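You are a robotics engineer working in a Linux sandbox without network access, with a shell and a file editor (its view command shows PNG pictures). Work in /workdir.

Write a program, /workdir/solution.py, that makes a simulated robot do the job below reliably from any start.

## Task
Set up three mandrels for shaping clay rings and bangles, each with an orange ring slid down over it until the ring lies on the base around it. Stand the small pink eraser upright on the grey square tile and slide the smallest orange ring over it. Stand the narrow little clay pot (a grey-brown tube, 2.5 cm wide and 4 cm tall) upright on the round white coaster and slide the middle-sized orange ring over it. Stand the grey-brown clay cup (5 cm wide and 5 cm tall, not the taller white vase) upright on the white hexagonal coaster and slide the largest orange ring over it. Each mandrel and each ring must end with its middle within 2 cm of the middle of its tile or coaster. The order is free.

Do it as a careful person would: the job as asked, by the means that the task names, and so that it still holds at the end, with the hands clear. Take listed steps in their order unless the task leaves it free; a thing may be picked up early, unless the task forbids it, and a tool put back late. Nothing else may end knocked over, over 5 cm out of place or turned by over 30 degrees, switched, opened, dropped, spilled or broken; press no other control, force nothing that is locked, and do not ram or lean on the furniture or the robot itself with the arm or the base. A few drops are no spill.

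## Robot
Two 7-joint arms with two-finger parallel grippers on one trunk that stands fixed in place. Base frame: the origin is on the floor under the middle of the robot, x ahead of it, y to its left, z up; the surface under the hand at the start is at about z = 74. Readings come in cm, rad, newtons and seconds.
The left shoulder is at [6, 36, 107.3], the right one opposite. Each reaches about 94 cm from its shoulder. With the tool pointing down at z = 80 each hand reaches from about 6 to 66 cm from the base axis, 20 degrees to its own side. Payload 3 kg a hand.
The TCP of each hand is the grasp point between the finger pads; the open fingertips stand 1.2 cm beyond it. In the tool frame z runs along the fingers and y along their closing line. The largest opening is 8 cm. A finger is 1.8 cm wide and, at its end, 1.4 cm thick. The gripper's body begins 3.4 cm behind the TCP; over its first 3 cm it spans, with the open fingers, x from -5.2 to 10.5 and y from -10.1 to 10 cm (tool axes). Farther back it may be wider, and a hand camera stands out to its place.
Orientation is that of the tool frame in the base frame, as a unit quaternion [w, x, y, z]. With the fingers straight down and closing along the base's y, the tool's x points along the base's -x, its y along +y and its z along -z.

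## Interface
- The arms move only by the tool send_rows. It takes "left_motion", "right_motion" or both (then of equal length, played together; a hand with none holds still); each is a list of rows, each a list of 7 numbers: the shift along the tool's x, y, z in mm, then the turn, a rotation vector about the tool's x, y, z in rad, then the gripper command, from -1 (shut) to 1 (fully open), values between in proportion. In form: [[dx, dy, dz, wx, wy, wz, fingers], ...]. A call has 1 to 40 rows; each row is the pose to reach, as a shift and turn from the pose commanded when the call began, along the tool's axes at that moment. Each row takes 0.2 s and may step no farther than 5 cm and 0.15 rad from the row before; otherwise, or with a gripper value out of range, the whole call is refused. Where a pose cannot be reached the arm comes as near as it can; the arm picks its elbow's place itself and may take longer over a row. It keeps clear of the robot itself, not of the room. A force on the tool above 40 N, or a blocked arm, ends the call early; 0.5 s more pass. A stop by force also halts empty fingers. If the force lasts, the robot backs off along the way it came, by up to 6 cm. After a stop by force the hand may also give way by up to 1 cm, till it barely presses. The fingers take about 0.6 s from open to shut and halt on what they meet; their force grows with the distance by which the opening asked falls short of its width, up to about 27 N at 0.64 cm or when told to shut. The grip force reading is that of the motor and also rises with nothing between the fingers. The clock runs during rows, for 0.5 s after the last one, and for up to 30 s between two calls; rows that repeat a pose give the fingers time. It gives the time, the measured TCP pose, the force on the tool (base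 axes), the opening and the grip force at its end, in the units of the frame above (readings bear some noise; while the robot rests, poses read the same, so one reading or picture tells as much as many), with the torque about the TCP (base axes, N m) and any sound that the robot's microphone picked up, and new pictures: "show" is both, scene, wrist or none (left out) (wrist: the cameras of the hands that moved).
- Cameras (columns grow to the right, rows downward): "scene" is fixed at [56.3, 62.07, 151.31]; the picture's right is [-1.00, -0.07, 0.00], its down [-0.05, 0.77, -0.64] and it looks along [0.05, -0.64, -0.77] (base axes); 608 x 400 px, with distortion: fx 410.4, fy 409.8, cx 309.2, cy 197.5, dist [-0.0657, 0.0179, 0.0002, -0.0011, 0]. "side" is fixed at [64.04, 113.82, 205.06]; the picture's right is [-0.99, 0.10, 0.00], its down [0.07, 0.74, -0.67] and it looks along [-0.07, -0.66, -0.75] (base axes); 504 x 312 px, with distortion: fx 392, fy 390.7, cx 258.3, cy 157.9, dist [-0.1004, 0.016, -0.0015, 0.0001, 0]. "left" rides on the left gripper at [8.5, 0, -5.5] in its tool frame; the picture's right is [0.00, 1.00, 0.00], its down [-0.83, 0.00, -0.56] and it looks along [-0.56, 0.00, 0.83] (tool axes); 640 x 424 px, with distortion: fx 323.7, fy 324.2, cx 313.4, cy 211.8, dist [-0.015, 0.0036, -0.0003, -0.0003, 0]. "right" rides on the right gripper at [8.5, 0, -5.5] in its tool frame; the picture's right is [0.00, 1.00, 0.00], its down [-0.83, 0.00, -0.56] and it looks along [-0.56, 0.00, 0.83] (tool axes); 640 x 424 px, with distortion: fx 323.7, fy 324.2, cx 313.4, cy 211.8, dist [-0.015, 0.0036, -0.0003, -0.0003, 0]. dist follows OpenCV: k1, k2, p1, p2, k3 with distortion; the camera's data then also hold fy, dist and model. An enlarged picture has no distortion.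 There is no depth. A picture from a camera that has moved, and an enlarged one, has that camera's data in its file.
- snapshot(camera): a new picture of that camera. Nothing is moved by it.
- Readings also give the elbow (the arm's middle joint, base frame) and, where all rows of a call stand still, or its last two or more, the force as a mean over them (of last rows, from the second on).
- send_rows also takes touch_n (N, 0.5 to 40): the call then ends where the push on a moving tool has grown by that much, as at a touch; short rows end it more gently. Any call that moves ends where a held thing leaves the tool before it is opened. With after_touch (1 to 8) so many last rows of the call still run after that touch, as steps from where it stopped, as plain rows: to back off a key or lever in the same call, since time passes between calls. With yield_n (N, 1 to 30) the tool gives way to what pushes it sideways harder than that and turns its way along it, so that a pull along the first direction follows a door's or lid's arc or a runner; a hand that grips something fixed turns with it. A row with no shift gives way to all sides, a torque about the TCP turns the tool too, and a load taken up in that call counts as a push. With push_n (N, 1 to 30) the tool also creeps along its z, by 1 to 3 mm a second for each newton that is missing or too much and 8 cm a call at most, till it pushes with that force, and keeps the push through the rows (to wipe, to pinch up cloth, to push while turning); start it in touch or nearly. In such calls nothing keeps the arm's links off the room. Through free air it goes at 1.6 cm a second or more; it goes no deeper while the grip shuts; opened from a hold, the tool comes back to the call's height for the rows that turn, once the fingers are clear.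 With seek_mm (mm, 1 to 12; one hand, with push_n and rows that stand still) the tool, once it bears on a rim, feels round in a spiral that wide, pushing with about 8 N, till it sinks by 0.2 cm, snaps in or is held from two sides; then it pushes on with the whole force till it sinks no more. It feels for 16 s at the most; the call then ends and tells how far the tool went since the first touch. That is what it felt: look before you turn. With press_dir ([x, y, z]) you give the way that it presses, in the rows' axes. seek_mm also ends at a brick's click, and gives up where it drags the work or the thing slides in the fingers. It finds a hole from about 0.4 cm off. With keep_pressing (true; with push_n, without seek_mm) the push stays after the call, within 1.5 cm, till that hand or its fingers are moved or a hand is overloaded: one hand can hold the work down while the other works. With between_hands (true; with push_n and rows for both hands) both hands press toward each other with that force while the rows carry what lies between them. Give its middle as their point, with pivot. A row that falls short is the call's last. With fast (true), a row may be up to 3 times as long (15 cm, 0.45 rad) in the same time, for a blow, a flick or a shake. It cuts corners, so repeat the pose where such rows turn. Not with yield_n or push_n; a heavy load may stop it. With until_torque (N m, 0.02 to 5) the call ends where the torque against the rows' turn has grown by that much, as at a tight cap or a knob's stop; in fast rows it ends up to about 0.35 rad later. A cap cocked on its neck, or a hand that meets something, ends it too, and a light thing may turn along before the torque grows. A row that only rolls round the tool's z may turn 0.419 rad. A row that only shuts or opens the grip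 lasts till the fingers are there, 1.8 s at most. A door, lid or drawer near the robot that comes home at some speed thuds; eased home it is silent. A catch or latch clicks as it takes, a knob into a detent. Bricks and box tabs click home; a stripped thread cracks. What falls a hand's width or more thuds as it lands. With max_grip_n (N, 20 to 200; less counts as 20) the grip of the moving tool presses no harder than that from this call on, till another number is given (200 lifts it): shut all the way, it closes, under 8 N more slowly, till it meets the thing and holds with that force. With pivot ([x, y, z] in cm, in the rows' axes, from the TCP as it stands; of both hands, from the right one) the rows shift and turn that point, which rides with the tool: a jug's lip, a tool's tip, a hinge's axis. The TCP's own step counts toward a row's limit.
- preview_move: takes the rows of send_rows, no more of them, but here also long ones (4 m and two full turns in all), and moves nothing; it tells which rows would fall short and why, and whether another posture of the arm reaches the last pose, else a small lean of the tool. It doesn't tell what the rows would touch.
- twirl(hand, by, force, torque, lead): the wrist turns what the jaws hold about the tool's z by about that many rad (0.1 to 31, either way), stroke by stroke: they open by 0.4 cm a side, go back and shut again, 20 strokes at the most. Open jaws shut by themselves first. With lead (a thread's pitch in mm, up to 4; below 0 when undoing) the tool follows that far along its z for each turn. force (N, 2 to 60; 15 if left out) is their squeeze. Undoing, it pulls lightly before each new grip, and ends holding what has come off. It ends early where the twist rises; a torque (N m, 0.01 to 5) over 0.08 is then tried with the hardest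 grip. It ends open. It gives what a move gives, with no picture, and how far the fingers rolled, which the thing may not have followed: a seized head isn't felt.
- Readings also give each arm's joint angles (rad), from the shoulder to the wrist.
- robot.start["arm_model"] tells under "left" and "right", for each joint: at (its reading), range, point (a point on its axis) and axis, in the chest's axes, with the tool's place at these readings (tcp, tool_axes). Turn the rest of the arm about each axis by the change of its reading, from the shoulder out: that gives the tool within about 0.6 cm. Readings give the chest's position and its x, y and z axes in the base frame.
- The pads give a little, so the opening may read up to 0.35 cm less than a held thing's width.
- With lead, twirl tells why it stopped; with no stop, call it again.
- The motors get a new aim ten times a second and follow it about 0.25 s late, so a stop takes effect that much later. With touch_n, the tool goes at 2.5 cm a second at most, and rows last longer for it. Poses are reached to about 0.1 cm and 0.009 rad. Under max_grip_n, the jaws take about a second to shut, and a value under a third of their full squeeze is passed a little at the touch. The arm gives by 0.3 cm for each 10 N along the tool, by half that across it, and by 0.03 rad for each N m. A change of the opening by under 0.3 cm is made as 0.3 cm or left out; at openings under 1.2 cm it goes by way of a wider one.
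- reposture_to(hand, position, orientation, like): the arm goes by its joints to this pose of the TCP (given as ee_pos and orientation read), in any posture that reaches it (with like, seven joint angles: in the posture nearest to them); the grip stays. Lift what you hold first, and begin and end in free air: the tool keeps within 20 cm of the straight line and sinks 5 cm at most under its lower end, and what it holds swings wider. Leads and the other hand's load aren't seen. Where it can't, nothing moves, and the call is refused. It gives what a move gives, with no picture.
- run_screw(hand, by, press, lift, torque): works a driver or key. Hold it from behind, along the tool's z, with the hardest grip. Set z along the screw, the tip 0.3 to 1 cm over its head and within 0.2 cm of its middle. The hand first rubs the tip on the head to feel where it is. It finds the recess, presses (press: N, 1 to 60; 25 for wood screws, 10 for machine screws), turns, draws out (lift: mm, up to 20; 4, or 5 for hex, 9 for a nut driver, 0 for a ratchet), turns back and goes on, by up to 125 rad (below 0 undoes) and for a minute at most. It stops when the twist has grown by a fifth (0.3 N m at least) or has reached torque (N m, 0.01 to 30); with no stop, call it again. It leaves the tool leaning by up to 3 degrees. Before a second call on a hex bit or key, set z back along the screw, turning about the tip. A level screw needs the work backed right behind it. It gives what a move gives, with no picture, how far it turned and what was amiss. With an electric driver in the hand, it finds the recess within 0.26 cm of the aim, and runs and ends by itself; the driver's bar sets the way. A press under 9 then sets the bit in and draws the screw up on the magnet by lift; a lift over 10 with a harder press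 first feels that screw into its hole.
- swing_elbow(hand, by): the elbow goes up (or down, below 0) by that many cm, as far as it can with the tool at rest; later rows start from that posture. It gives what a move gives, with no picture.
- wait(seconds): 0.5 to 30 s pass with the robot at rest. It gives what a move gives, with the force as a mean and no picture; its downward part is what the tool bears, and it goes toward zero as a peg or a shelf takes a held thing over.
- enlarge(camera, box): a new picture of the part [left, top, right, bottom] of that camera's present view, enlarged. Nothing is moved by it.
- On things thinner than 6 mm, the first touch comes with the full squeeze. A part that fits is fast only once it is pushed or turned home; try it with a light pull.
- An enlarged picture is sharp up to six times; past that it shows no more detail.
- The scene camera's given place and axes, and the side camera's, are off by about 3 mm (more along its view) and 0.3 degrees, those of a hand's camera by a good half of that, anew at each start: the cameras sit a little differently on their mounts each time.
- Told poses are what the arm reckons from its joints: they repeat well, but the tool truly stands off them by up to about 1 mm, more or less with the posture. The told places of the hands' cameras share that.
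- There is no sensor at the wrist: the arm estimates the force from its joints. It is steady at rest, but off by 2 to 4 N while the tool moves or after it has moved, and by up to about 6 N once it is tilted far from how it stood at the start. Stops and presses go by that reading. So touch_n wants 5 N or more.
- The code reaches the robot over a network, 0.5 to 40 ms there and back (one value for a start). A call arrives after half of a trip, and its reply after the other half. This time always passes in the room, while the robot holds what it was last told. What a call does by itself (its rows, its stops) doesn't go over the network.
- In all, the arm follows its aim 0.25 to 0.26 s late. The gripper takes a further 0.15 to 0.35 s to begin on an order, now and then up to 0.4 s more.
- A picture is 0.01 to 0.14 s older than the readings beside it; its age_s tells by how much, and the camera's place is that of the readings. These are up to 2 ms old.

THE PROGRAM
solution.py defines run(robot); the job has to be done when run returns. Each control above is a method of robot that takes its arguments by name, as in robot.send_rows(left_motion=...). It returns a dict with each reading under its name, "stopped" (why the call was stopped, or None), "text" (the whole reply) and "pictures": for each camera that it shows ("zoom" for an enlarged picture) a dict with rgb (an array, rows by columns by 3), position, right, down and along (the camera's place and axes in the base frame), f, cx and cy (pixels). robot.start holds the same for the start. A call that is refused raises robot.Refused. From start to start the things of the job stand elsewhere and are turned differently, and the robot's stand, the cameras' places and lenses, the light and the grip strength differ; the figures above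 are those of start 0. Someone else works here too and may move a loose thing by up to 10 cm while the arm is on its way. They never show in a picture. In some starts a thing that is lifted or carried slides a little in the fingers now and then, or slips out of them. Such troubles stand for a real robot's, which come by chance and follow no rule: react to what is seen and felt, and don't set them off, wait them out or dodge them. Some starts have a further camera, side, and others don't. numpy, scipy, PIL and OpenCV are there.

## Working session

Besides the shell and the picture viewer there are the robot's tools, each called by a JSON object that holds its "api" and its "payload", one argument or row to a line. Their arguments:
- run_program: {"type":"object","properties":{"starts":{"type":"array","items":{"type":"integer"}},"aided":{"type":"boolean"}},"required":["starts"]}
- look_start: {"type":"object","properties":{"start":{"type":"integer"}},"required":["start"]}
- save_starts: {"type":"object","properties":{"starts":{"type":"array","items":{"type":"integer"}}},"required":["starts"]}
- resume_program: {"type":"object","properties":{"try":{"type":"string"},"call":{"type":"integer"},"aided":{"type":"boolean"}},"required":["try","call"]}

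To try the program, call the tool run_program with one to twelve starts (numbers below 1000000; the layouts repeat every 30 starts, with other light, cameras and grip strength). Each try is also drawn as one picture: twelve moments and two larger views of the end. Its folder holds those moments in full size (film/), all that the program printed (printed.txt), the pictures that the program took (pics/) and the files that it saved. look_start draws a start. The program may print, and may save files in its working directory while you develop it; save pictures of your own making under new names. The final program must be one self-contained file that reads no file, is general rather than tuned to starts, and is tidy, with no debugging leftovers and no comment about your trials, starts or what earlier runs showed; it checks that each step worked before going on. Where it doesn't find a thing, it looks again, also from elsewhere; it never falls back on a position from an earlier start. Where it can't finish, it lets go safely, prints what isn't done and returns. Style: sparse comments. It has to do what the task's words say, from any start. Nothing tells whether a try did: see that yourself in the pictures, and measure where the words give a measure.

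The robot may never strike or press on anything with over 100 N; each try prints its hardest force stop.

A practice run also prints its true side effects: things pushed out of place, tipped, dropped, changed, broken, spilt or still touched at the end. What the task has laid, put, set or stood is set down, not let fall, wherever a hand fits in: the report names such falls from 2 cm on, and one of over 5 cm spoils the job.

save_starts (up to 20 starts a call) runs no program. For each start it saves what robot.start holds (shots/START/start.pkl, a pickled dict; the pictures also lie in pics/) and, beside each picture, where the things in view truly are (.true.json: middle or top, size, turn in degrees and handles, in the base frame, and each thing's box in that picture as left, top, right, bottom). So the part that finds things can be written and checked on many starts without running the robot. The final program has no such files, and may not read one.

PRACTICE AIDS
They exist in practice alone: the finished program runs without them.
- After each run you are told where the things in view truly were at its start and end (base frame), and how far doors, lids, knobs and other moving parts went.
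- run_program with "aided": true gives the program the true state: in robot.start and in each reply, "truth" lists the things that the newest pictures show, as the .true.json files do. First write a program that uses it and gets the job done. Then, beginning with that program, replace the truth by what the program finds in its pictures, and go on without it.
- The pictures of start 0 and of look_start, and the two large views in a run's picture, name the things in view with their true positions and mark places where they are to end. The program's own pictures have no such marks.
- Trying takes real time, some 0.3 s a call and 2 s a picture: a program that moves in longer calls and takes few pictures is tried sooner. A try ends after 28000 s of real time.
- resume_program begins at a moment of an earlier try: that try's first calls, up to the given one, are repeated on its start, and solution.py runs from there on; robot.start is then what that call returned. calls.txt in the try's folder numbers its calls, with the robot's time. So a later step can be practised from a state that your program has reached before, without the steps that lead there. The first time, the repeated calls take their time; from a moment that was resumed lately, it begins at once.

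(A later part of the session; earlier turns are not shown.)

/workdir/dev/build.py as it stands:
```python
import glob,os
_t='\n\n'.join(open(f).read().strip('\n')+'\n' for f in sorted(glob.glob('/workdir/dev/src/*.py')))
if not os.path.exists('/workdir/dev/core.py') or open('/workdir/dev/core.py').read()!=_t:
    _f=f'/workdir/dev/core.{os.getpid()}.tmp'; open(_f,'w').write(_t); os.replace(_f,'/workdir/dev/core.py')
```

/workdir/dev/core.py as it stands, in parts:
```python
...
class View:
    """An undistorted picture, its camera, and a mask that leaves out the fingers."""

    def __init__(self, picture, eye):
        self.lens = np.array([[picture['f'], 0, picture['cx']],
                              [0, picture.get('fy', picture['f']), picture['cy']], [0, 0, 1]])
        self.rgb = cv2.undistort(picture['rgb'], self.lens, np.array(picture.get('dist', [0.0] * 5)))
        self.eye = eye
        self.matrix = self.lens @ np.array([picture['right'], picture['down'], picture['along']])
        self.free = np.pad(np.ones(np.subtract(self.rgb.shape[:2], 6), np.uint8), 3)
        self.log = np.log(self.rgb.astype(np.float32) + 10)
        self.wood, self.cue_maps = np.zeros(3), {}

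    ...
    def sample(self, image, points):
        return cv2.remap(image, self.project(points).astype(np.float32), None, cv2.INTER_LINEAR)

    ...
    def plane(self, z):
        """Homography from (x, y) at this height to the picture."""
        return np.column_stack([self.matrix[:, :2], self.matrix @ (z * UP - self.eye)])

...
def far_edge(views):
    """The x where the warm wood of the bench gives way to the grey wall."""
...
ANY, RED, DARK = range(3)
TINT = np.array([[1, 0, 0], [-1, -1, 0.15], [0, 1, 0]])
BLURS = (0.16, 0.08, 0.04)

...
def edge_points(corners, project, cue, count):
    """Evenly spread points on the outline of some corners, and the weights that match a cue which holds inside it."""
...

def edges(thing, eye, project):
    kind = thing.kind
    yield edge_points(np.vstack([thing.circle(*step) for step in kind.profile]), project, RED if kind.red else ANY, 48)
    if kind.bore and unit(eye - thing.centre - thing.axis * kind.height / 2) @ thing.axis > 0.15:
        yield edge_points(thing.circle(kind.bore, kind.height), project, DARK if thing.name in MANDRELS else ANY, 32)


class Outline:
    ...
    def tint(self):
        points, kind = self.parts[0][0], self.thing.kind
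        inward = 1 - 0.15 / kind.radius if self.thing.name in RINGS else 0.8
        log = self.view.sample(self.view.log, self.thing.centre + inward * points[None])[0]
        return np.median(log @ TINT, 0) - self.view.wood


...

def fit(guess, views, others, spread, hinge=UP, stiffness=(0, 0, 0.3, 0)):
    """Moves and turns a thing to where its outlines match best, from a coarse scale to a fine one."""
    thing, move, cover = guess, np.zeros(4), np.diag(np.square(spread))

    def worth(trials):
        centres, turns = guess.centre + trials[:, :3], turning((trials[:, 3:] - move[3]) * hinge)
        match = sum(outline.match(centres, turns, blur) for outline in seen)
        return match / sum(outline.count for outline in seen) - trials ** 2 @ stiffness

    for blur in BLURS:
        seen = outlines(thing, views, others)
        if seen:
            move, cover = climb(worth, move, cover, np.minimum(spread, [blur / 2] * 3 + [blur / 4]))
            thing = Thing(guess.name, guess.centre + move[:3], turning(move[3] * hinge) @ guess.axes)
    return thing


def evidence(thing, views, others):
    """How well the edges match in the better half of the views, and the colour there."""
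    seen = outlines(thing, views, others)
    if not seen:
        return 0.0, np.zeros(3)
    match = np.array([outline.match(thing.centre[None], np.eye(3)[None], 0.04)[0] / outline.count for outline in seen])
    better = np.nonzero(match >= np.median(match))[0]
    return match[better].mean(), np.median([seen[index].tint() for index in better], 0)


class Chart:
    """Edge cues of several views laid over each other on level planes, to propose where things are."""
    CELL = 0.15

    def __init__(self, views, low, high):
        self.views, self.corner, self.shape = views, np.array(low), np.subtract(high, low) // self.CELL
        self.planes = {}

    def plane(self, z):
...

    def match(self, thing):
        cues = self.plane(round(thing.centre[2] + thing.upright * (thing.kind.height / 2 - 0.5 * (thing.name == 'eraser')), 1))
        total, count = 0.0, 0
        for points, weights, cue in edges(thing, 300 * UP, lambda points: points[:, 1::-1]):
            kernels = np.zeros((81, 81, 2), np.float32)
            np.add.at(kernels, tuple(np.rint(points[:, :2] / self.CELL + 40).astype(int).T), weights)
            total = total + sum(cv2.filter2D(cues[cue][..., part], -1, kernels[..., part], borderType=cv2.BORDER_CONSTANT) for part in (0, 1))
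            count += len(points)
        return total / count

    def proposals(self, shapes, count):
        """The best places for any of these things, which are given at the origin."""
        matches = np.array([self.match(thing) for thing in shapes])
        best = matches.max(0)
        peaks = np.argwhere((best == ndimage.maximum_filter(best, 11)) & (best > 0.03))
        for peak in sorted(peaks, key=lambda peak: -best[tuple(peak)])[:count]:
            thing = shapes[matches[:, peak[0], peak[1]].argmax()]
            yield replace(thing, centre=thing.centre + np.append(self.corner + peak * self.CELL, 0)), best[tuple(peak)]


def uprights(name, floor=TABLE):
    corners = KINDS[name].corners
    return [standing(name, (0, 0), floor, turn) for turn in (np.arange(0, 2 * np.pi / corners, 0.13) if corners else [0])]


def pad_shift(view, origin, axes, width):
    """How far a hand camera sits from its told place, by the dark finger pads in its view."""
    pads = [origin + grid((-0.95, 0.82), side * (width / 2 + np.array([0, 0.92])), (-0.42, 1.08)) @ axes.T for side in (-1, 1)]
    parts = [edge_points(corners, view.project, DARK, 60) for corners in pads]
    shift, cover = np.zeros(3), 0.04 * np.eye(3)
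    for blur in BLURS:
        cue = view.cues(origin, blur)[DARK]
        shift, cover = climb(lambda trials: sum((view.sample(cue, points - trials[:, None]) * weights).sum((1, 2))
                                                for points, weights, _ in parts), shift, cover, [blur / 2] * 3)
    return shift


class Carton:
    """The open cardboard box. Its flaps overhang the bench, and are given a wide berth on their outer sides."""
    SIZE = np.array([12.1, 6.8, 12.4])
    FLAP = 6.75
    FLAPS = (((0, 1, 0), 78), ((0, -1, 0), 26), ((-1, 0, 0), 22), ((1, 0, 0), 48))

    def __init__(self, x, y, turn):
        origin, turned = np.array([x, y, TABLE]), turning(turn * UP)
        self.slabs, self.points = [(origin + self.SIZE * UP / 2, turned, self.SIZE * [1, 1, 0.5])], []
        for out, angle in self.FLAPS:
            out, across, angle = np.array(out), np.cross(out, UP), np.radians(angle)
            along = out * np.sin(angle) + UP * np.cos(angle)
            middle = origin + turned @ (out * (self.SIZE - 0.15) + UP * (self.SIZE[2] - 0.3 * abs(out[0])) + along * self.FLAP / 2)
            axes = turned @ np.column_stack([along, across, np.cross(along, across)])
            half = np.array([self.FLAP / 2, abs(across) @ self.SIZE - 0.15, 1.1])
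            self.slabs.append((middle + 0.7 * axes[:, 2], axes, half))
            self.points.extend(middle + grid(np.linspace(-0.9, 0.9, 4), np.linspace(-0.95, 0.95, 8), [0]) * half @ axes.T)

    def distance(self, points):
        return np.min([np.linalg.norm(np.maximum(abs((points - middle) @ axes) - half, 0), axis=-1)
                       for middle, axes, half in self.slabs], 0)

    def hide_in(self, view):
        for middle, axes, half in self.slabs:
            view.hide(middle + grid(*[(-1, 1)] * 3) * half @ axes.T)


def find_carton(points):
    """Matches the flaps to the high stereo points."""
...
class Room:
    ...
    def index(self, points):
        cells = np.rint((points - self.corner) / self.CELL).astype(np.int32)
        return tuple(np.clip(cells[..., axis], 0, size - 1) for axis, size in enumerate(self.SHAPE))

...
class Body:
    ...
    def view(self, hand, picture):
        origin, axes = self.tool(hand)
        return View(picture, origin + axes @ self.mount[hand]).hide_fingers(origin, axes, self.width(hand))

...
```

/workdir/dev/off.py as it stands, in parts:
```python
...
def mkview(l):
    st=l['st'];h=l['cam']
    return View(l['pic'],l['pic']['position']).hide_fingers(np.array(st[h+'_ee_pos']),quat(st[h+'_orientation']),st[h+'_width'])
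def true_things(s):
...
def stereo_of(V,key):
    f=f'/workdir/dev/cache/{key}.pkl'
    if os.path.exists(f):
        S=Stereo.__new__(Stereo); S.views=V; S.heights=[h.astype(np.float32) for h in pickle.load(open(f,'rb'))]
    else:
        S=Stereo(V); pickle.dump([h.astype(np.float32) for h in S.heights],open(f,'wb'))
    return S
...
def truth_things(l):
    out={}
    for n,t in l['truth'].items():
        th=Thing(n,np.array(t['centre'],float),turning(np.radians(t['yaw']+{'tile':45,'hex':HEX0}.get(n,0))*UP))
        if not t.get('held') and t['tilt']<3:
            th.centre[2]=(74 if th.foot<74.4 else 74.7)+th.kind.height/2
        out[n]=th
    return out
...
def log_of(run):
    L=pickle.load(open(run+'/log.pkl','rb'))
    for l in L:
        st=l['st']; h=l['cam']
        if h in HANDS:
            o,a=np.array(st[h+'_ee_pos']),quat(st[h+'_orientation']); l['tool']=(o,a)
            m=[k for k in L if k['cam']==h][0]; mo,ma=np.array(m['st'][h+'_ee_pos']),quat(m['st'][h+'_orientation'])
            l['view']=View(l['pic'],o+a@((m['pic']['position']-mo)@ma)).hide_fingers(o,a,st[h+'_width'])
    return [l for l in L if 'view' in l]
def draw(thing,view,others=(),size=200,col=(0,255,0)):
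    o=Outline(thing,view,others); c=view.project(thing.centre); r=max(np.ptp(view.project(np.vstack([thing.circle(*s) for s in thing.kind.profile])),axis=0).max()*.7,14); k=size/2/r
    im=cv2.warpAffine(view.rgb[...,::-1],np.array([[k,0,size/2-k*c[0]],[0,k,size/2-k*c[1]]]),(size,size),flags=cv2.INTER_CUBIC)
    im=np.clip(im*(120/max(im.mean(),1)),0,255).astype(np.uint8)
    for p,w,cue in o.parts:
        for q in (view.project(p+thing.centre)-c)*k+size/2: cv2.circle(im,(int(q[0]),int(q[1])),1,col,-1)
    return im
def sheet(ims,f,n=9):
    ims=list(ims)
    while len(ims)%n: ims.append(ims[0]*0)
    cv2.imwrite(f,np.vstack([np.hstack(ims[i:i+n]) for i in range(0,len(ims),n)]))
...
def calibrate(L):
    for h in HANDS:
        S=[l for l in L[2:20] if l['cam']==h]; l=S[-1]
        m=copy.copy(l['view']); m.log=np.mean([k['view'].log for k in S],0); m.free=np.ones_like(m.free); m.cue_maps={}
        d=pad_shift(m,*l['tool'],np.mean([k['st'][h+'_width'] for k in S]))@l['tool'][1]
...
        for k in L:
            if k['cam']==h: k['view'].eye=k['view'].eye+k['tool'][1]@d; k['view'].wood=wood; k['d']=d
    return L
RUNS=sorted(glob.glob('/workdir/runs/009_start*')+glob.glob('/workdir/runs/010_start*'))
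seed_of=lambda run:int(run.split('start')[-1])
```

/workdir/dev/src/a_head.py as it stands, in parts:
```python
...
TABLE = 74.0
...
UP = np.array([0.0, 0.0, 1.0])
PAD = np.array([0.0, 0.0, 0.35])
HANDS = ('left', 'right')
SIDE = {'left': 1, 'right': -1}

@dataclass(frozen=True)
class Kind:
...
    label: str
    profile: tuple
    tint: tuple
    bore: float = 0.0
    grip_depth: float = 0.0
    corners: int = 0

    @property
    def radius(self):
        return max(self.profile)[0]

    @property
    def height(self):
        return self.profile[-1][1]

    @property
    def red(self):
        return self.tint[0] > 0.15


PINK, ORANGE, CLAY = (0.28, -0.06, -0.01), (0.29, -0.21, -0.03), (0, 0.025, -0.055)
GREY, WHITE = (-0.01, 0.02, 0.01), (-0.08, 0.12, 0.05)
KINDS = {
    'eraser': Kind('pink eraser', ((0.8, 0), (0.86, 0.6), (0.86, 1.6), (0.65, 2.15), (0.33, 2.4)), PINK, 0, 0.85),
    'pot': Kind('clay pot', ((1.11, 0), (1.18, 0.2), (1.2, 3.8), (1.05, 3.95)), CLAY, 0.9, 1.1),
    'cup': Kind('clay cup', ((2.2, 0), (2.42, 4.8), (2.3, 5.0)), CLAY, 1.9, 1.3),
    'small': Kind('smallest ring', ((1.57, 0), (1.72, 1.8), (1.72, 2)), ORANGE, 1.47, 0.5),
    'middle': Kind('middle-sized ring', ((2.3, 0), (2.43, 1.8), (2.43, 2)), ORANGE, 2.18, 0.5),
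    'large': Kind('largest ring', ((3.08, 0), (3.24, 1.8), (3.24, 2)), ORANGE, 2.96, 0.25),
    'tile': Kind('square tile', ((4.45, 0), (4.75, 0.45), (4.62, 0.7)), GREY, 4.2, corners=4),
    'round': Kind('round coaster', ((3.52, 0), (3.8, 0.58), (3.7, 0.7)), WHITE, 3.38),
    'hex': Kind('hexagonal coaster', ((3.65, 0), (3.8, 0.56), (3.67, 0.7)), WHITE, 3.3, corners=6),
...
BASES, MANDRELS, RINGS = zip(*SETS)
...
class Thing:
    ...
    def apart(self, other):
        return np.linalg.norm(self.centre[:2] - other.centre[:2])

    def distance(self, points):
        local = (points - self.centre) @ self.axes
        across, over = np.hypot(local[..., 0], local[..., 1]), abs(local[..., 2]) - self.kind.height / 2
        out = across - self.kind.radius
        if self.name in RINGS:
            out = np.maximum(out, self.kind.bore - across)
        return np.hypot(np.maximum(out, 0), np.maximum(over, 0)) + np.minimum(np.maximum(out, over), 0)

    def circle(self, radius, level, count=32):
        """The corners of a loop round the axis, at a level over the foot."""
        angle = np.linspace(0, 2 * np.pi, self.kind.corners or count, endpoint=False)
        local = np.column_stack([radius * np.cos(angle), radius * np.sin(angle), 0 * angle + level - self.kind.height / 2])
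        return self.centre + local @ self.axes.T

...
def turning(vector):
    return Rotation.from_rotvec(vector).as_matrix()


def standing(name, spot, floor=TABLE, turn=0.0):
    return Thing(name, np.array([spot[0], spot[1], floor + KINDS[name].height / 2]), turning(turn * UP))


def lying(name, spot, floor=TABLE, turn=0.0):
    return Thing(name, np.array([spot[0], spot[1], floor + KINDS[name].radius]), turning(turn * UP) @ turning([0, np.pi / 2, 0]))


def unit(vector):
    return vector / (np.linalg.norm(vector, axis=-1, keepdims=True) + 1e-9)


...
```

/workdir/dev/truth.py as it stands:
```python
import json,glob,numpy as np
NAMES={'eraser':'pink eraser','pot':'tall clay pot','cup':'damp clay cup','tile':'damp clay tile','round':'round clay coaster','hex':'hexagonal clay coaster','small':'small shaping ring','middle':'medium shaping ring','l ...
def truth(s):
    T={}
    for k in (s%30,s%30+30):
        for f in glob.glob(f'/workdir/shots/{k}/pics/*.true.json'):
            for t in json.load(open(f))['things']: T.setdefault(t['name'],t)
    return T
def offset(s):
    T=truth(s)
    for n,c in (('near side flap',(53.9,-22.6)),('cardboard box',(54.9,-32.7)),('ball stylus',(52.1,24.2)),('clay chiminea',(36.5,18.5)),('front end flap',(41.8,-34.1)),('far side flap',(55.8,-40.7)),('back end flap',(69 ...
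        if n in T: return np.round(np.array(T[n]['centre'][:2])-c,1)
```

View /workdir/dev/m1.png

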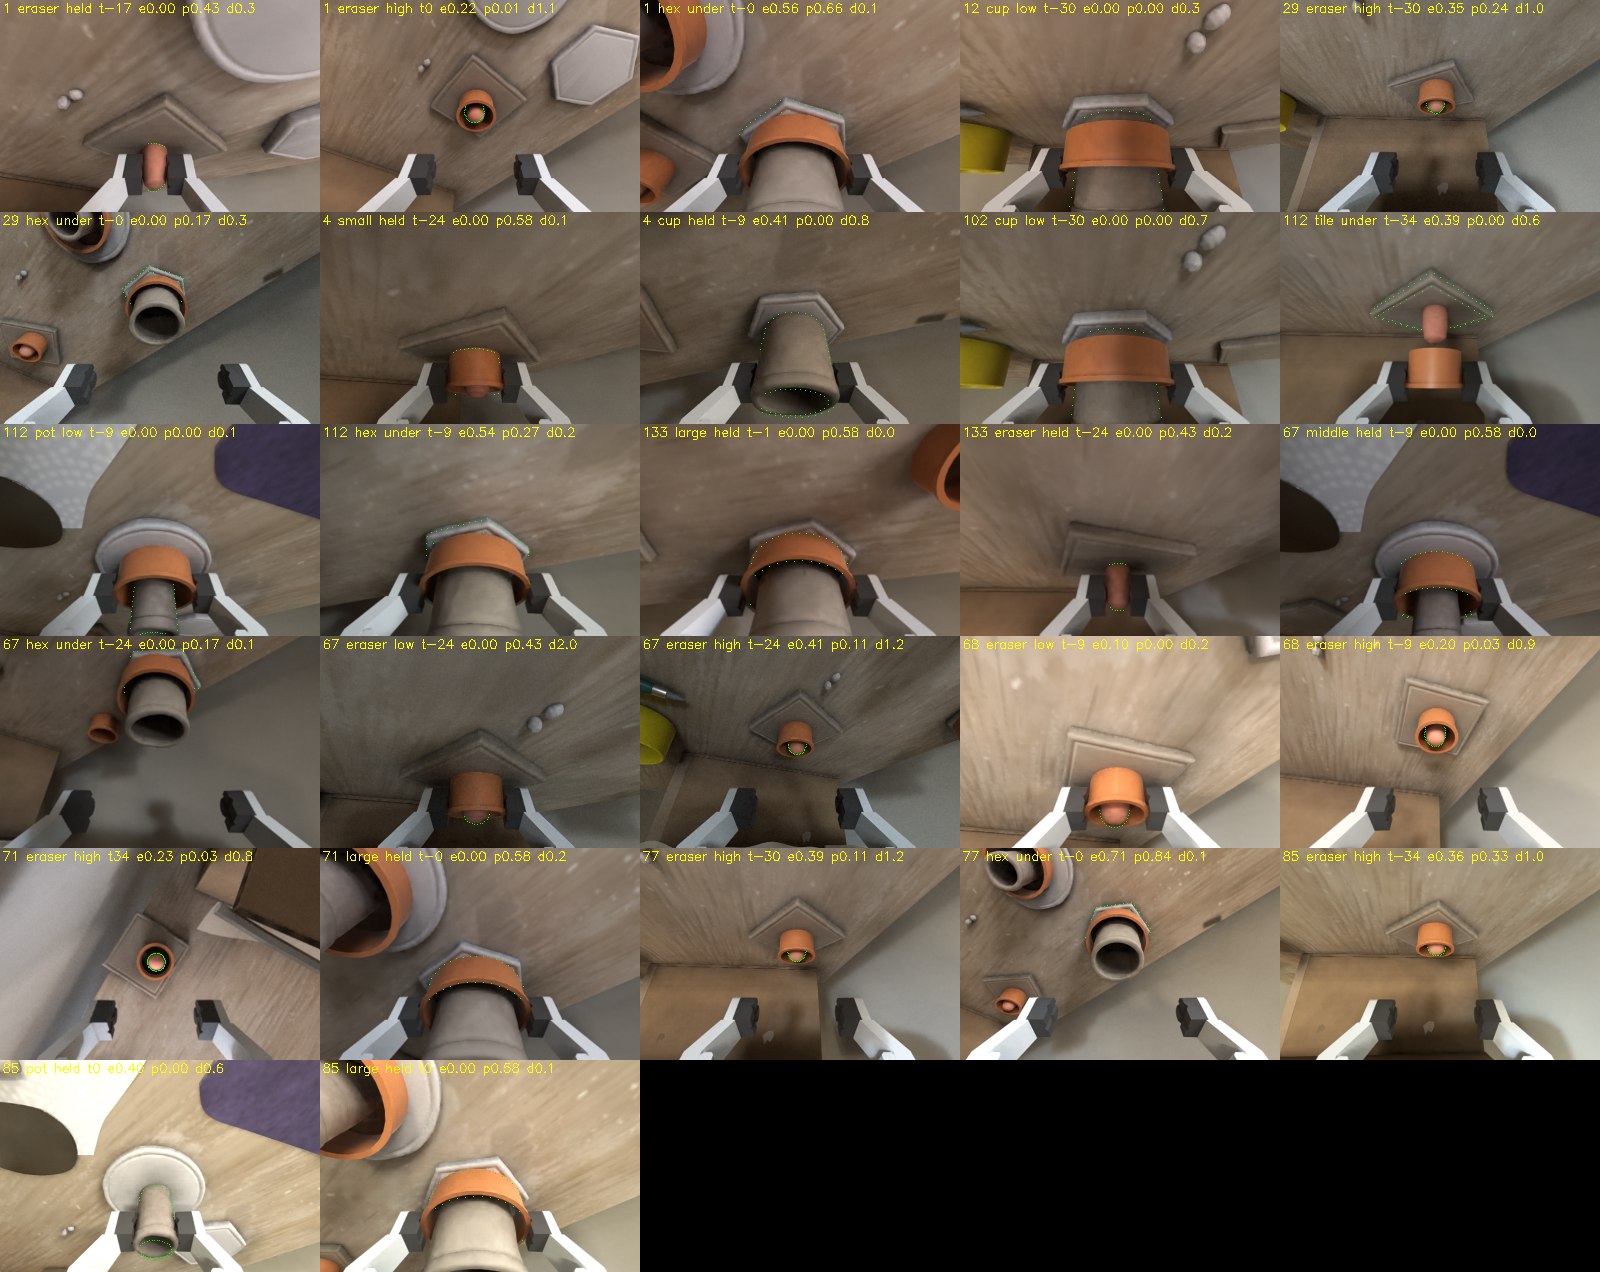

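```bash
cd /workdir && python3 - <<'E'
p='/workdir/dev/src/a_head.py'; s=open(p).read()
a=s.index('@dataclass(frozen=True)'); b=s.index('SETS = ')
s=s[:a]+'''@dataclass(frozen=True)
class Kind:
    """Profile: (radius, level) up the outside. Tint: redness, blueness and lightness, less the bench's."""
    label: str
    profile: tuple
    tint: tuple
    contrast: float
    bore: float = 0.0
    grip_depth: float = 0.0
    corners: int = 0

    @property
    def radius(self):
        return max(self.profile)[0]

    @property
    def height(self):
        return self.profile[-1][1]


PINK, ORANGE, CLAY = (0.28, -0.06, -0.01), (0.31, -0.22, -0.03), (0, 0.025, -0.05)
GREY, WHITE = (-0.01, 0.02, 0), (-0.08, 0.12, 0.05)
KINDS = {
    'large': Kind('largest ring', ((3.08, 0), (3.24, 1.8), (3.24, 2)), ORANGE, 0.68, 2.96, 0.25),
    'middle': Kind('middle-sized ring', ((2.3, 0), (2.43, 1.8), (2.43, 2)), ORANGE, 0.68, 2.18, 0.5),
    'small': Kind('smallest ring', ((1.57, 0), (1.72, 1.8), (1.72, 2)), ORANGE, 0.68, 1.47, 0.5),
    'cup': Kind('clay cup', ((2.2, 0), (2.42, 4.8), (2.3, 5.0)), CLAY, 0.55, 1.9, 1.3),
    'pot': Kind('clay pot', ((1.11, 0), (1.18, 0.2), (1.2, 3.8), (1.05, 3.95)), CLAY, 0.62, 0.9, 1.1),
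    'eraser': Kind('pink eraser', ((0.8, 0), (0.86, 0.6), (0.86, 1.6), (0.65, 2.15), (0.33, 2.4)), PINK, 0.62, 0, 0.85),
    'hex': Kind('hexagonal coaster', ((3.65, 0), (3.8, 0.56), (3.67, 0.7)), WHITE, 0.56, 3.3, corners=6),
    'round': Kind('round coaster', ((3.52, 0), (3.8, 0.58), (3.7, 0.7)), WHITE, 0.56, 3.38),
    'tile': Kind('square tile', ((4.45, 0), (4.75, 0.45), (4.62, 0.7)), GREY, 0.42, 4.2, corners=4),
}
'''+s[b:]
s=s.replace("HANDS = ('left'","TINT = np.array([[1, 0, 0], [-1, -1, 0.15], [0, 1, 0]])\nHANDS = ('left'")
s=s.replace("@dataclass\nclass Thing:","@dataclass(eq=False)\nclass Thing:")
open(p,'w').write(s)

p='/workdir/dev/src/b_view.py'; s=open(p).read()
s=s.replace('''    def __init__(self, picture, eye):
''','''    def __init__(self, picture, eye, wood):
''').replace('''        self.eye = eye
''','''        self.eye, self.wood = eye, wood
''').replace("self.wood, self.cue_maps = np.zeros(3), {}","self.cue_maps, self.screens = {}, []")
open(p,'w').write(s)

p='/workdir/dev/src/bb_find.py'; s=open(p).read()
s=s.replace("TINT = np.array([[1, 0, 0], [-1, -1, 0.15], [0, 1, 0]])\n","")
a=s.index('def edges('); b=s.index('def fit(')
s=s[:a]+'''def edges(thing, eye, project, cue):
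    kind = thing.kind
    yield edge_points(np.vstack([thing.circle(*step) for step in kind.profile]), project, cue, 48)
    if kind.bore and unit(eye - thing.centre - thing.axis * kind.height / 2) @ thing.axis > 0.15:
        yield edge_points(thing.circle(kind.bore, kind.height), project, DARK if thing.name in MANDRELS else ANY, 32)


class Outline:
    """The edges that a thing should show in a view, less what is out of the picture or hidden."""

    def __init__(self, thing, view, others):
        self.thing, self.view = thing, view
        self.screens = [other for other in others + view.screens
                        if other.name not in (thing.name, *BASES) and other.distance(thing.centre) < 16]
        self.edges = list(edges(thing, view.eye, view.project, RED if thing.name in RINGS else ANY))
        self.parts, self.count = [], 0
        for points, weights, cue in self.edges:
            shown = self.shown(points)
            if shown.any():
                self.parts.append((points[shown] - thing.centre, weights[shown], cue))
                self.count += shown.sum()

    def shown(self, points):
        shown = self.view.sample(self.view.free, points[None])[0] > 0
        rays = points[:, None] + unit(self.view.eye - points)[:, None] * np.geomspace(0.3, 16, 70)[:, None]
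        for screen in self.screens:
            shown &= screen.distance(rays).min(1) > 0.1
        return shown

    def match(self, centres, turns, blur):
        """Summed edge evidence for the thing moved to each centre and turned by each matrix."""
        cues = self.view.cues(self.thing.centre, blur)
        return sum((self.view.sample(cues[cue], centres[:, None] + points @ np.swapaxes(turns, 1, 2)) * weights).sum((1, 2))
                   for points, weights, cue in self.parts)

    def tints(self):
        inward = 0.7 if self.thing.name in MANDRELS else 1 - 0.2 / self.thing.kind.radius
        points = self.thing.centre + inward * (self.edges[0][0] - self.thing.centre)
        return self.view.sample(self.view.log, points[None])[0][self.shown(points)] @ TINT - self.view.wood


def outlines(thing, views, others):
    ahead = [view for view in views if unit(thing.centre - view.eye) @ view.matrix[2] > 0.6]
    return [outline for outline in (Outline(thing, view, others) for view in ahead) if outline.count >= 10]


'''+s[b:]
a=s.index('def evidence('); b=s.index('class Chart')
s=s[:a]+'''def likeness(thing, views, others):
    """How well edges and colour match in the views that show most of it; about 1 where the thing truly is."""
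    seen = outlines(thing, views, others)
    if not seen:
        return 0.0
    counts = np.array([outline.count for outline in seen])
    matches = np.array([outline.match(thing.centre[None], np.eye(3)[None], BLURS[-1])[0] for outline in seen])
    better = np.nonzero(matches >= np.median(matches))[0]
    tints = np.vstack([seen[index].tints() for index in better])
    miss = np.linalg.norm(np.median(tints, 0) - thing.kind.tint) if len(tints) else 0.0
    return matches[better].sum() / counts[better].sum() / thing.kind.contrast - 3 * max(miss - 0.07, 0)


'''+s[b:]
a=s.index('    def match(self, thing):'); b=s.index('def pad_shift')
s=s[:a]+'''    def match(self, thing):
        cues = self.plane(round(thing.centre[2] + thing.upright * (thing.kind.height / 2 - 0.5 * (not thing.kind.bore)), 1))
        total, count = 0.0, 0
        for points, weights, cue in edges(thing, 300 * UP, lambda points: points[:, 1::-1], RED if thing.kind.tint[0] > 0.15 else ANY):
            kernels = np.zeros((2, 71, 71), np.float32)
            np.add.at(kernels, (slice(None), *np.rint(points[:, :2].T / self.CELL + 35).astype(int)), weights.T)
            for part, kernel in enumerate(kernels):
                total = total + cv2.filter2D(cues[cue][..., part], -1, kernel, borderType=cv2.BORDER_CONSTANT)
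            count += len(points)
        return total / count

    def proposals(self, shapes):
        """The likeliest places for any of these things, which are given at the origin."""
        matches = np.array([self.match(thing) for thing in shapes])
        best = matches.max(0)
        peaks = np.argwhere((best == ndimage.maximum_filter(best, 11)) & (best > 0.3))
        for x, y in sorted(peaks, key=lambda peak: -best[tuple(peak)])[:12]:
            thing = shapes[matches[:, x, y].argmax()]
            yield replace(thing, centre=thing.centre + np.append(self.corner + self.CELL * np.array([x, y]), 0))


def floor_at(spot, others):
    tops = [base.top for base in others if base.name in BASES and np.linalg.norm(base.centre[:2] - spot[:2]) < 3.3]
    return max(tops, default=TABLE)


def rested(thing, others):
    floor = TABLE if thing.name in BASES else floor_at(thing.centre, others)
    return replace(thing, centre=thing.centre + (floor - thing.foot) * UP)


def guesses(name, chart, others):
    """A few places where a thing may stand, and a few where it may lie either way round."""
    corners = KINDS[name].corners
    groups = [[standing(name, (0, 0), TABLE, turn) for turn in (np.arange(0, 2 * np.pi / corners, 0.13) if corners else [0])]]
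    if name not in BASES:
        groups += [[standing(name, (0, 0), TABLE + KINDS['tile'].height)],
                   [lying(name, (0, 0), TABLE, turn) for turn in np.radians(range(0, 180, 12))]]
    for shapes in groups:
        found = [rested(thing, others) for thing in chart.proposals(shapes)]
        for thing in sorted(found, key=lambda thing: -likeness(thing, chart.views, others))[:2]:
            yield thing
            if not thing.upright:
                yield replace(thing, axes=turning(np.pi * UP) @ thing.axes)


def find(name, chart, others, known=None):
    """The best match for a thing if it is good enough, with a head start for the place it is known at."""
    group = next(group for group in (BASES, MANDRELS, RINGS) if name in group)
    best, bar = None, 0.72
    for guess in [known] * bool(known) + list(guesses(name, chart, others)):
        turn = 0.06 * (guess.kind.corners > 0 or not guess.upright)
        thing = rested(fit(guess, chart.views, others, [0.3, 0.3, 0.1, turn], UP, (0, 0, 1, 0)), others)
        worth = likeness(fit(thing, chart.views, others, [0.05, 0.05, 0.1, 0]), chart.views, others)
        worth += 0.2 * (guess is known) - 0.1 * (not thing.upright)
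        if worth > bar and not any(other.name in group and other.apart(thing) < other.kind.radius for other in others):
            best, bar = thing, worth
    return best


'''+s[b:]
open(p,'w').write(s)

p='/workdir/dev/src/c_room.py'; s=open(p).read()
s=s.replace("    SIZE = np.array([12.1","    name = 'carton'\n    SIZE = np.array([12.1")
open(p,'w').write(s)

p='/workdir/dev/off.py'; s=open(p).read()
s=s.replace("View(l['pic'],l['pic']['position'])","View(l['pic'],l['pic']['position'],0)").replace("@ma)).hide_fingers","@ma),0).hide_fingers")
s=s.replace("wood=np.median([np.median(v.log[v.free>0][::7]@TINT,0) for v in (k['view'] for k in S)],0)","wood=np.median(np.log([k['pic']['rgb'][:300:5,::5]+10. for k in S])@TINT,(0,1,2))")
s=s.replace("o=Outline(thing,view,others)","o=Outline(thing,view,list(others))")
open(p,'w').write(s)
E
cat > dev/t_find.py <<'E'
from off import *
import core
lk=core.likeness
for run in RUNS[int(sys.argv[1])::2]:
    L=calibrate(log_of(run)[:20]); V=[l['view'] for l in L[2:20]]; T=truth_things(L[19])
    edge=far_edge([l['view'] for l in L[:2]])
    S=stereo_of(V,'c'+run.split('/')[-1]); c=find_carton(S.points(edge-44)); [c.hide_in(v) for v in V]
    t0=time.time(); C=Chart(V,(edge-47,-60),(edge+1,60)); F={}; s=run[-8:]
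    for n in KINDS:
        seen=[]
        def spy(t,v,o): r=lk(t,v,o); seen.append((t,r)); return r
        core.likeness=spy
        f=find(n,C,list(F.values()))
        if f: F[n]=f
        good=[r for t,r in seen if t.apart(T[n])<.7 and t.upright]; ly=[r for t,r in seen if t.apart(T[n])<2 and not t.upright]; bad=[r for t,r in seen if t.apart(T[n])>2]
        s+=f" |{n[:3]} {f.apart(T[n]) if f else -1:.2f} {max(good,default=0):.2f} {max(ly,default=0):.1f} {max(bad,default=0):.2f}"
    print(s,round(time.time()-t0),flush=True)
E
python3 dev/build.py; (python3 dev/t_find.py 0 & python3 dev/t_find.py 1; wait)
```

```text
_start12 |lar 0.12 1.00 0.0 0.10 |mid 0.04 1.03 0.0 0.11 |sma 0.04 1.05 0.8 0.23 |cup 0.13 0.97 0.0 0.61 |pot 0.10 1.14 0.6 0.61 |era 0.05 0.91 0.7 0.22 |hex 0.07 0.97 0.0 0.60 |rou 0.02 1.01 0.0 0.64 |til 0.24 0.96 0.0 0.68 22
9_start1 |lar 0.07 0.97 0.0 0.14 |mid 0.05 1.03 -0.4 0.09 |sma 0.05 1.05 -0.0 0.17 |cup 0.02 1.00 0.0 0.60 |pot 0.14 1.12 0.6 0.65 |era 0.17 0.97 0.7 0.27 |hex 0.14 0.93 0.0 0.61 |rou 0.13 0.92 0.0 0.73 |til 0.16 0.89 0.0 0.62 22
9_start4 |lar 0.07 1.04 -0.6 0.15 |mid 0.06 1.02 -0.2 0.09 |sma 0.03 1.09 0.9 0.33 |cup 0.01 1.09 0.6 0.61 |pot 0.04 1.22 0.7 0.56 |era 0.13 0.88 0.8 0.22 |hex 0.09 0.99 0.0 0.55 |rou 0.08 0.97 0.0 0.77 |til 0.15 0.95 0.0 0.68 22
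_start29 |lar 0.18 1.03 0.0 0.05 |mid 0.13 1.06 0.5 0.11 |sma 0.12 1.06 -0.0 0.22 |cup 0.04 1.10 0.6 0.56 |pot 0.18 1.11 0.0 0.69 |era 0.04 0.96 0.8 0.28 |hex 0.06 0.93 0.0 0.62 |rou 0.05 0.98 0.0 0.74 |til 0.09 0.91 0.0 0.67 21
start102 |lar 0.13 1.03 0.0 0.02 |mid 0.09 1.06 0.5 0.08 |sma 0.07 1.07 0.7 0.19 |cup 0.04 0.97 0.4 0.68 |pot 0.15 1.17 0.6 0.56 |era 0.03 0.94 0.7 0.35 |hex 0.01 1.02 0.0 0.59 |rou 0.03 0.99 0.0 0.66 |til 0.15 0.95 0.0 0.76 22
start112 |lar 0.23 0.99 -0.4 0.10 |mid 0.15 1.00 0.6 0.10 |sma 0.12 1.03 0.0 0.22 |cup 0.05 0.95 0.0 0.59 |pot 0.08 1.14 0.6 0.66 |era 0.06 0.83 0.7 0.35 |hex 0.04 0.97 0.0 0.53 |rou 0.02 0.90 0.0 0.85 |til 0.04 0.87 0.0 0.64 23
_start67 |lar 0.16 1.03 -0.4 0.17 |mid 0.20 1.07 -0.0 0.26 |sma 0.07 1.08 -0.0 0.27 |cup 0.12 1.14 0.3 0.49 |pot 0.10 1.24 0.6 0.63 |era 0.14 0.97 0.8 0.07 |hex 0.02 0.97 0.0 0.59 |rou 0.02 0.94 0.0 0.79 |til 0.12 0.97 0.0 0.71 21
start133 |lar 0.15 0.97 -0.4 0.12 |mid 0.16 1.05 -0.3 0.03 |sma 0.11 1.06 0.0 0.16 |cup 0.05 1.04 0.4 0.57 |pot 0.04 1.15 0.6 0.45 |era 0.08 1.02 0.8 1.17 |hex 0.11 1.01 0.0 0.59 |rou 0.05 0.94 0.0 0.78 |til 0.03 0.91 0.0 0.61 23
_start68 |lar 0.19 1.02 -0.6 0.15 |mid 0.02 1.04 0.5 0.09 |sma 0.04 1.09 0.9 0.33 |cup 0.05 1.08 0.0 0.48 |pot 0.06 1.26 0.7 0.62 |era 0.14 0.93 0.7 1.22 |hex 0.09 0.94 0.0 0.61 |rou 0.10 0.95 0.0 0.74 |til 0.18 0.88 0.0 0.74 21
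_start71 |lar 0.14 0.99 0.0 0.09 |mid 0.05 1.01 0.4 -0.30 |sma 0.04 1.08 0.8 0.18 |cup 0.08 1.00 0.0 0.56 |pot 0.08 1.22 0.7 0.56 |era 0.06 0.99 0.8 0.38 |hex 0.01 0.97 0.0 0.59 |rou 0.05 0.93 0.0 0.74 |til 0.13 0.97 0.0 0.69 23
_start85 |lar 0.24 1.04 0.0 0.17 |mid 0.14 1.00 -0.2 0.11 |sma 0.08 1.06 0.7 0.15 |cup 0.09 1.06 0.6 0.49 |pot 0.06 1.27 0.6 0.58 |era 0.10 0.97 0.8 1.10 |hex 0.09 0.87 0.0 0.58 |rou 0.06 0.95 0.0 0.67 |til 0.17 0.89 0.0 0.68 21
_start77 |lar 0.22 1.00 0.0 0.09 |mid 0.17 1.01 0.0 0.06 |sma 0.11 1.04 0.0 0.17 |cup 0.03 1.15 0.4 0.66 |pot 0.11 1.15 0.5 0.58 |era 0.09 0.93 0.8 0.22 |hex 0.02 0.93 0.0 0.60 |rou 0.07 0.95 0.0 0.75 |til 0.14 0.89 0.0 0.70 23
```

```bash
cd /workdir && cat > dev/t_find2.py <<'E'
from off import *
import core
lk=core.likeness; ims=[]
for run in ['runs/010_start133','runs/010_start68','runs/010_start85','runs/010_start112']:
    L=calibrate(log_of(run)[:20]); V=[l['view'] for l in L[2:20]]; T=truth_things(L[19])
    edge=far_edge([l['view'] for l in L[:2]])
    S=stereo_of(V,'c'+run.split('/')[-1]); c=find_carton(S.points(edge-44)); [c.hide_in(v) for v in V]
    C=Chart(V,(edge-47,-60),(edge+1,60))
    for n in ('eraser','round'):
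        seen=[]
        def spy(t,v,o): r=lk(t,v,o); seen.append((t,r)); return r
        core.likeness=spy
        f=find(n,C,[t for k,t in T.items() if k in RINGS])
        t,r=max([(t,r) for t,r in seen if t.apart(T[n])>2],key=lambda x:x[1]); O=outlines(t,V,[])
        print(n,t.centre-np.append(offset(seed_of(run)),0),t.axis,r,[o.count for o in O]); ims+=[draw(t,o.view) for o in O[:2]]
sheet(ims,'dev/m1.png',8)
E
python3 dev/t_find2.py
```

```text
eraser [61.24  2.38 74.83] [-0.98  0.21  0.  ] 0.3054705236357642 [np.int64(30), np.int64(31), np.int64(48), np.int64(48), np.int64(23), np.int64(21), np.int64(48), np.int64(48), np.int64(48), np.int64(48), np.int64(48), np.int64(48), np.int64(48), np.int64(48)]
round [66.6  -4.09 74.25] [0. 0. 1.] 0.7791218885157769 [np.int64(53), np.int64(20), np.int64(44), np.int64(79), np.int64(31), np.int64(80), np.int64(66), np.int64(80), np.int64(80), np.int64(80), np.int64(80), np.int64(80)]
eraser [66.7  15.64 74.78] [-1.    0.03  0.  ] 0.24965315849969827 [np.int64(48), np.int64(23), np.int64(48), np.int64(48), np.int64(48), np.int64(48), np.int64(48), np.int64(48)]
round [62.75 -0.13 74.32] [0. 0. 1.] 0.7436887746514869 [np.int64(32), np.int64(32), np.int64(80), np.int64(58), np.int64(57), np.int64(53), np.int64(51), np.int64(59), np.int64(80), np.int64(80), np.int64(80), np.int64(80), np.int64(80)]
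eraser [ 64.25 -11.    74.86] [0.98 0.21 0.  ] 0.25323422335779266 [np.int64(18), np.int64(48), np.int64(48), np.int64(48), np.int64(44), np.int64(48), np.int64(48), np.int64(48), np.int64(48)]
round [61.98 -0.14 74.26] [0. 0. 1.] 0.6691062363174513 [np.int64(34), np.int64(20), np.int64(42), np.int64(11), np.int64(80), np.int64(80), np.int64(42), np.int64(40), np.int64(80), np.int64(80), np.int64(80), np.int64(80), np.int64(80), np.int64(80), np.int64(80), np.int64(46)]
eraser [63.48 11.52 75.23] [0. 0. 1.] 0.3583698187782848 [np.int64(48), np.int64(22), np.int64(48), np.int64(48), np.int64(29), np.int64(29), np.int64(48), np.int64(48), np.int64(48), np.int64(48), np.int64(48)]
round [66.49 -4.47 74.28] [0. 0. 1.] 0.8472750315829081 [np.int64(49), np.int64(19), np.int64(46), np.int64(78), np.int64(31), np.int64(80), np.int64(74), np.int64(80), np.int64(80), np.int64(80), np.int64(80), np.int64(80)]
```

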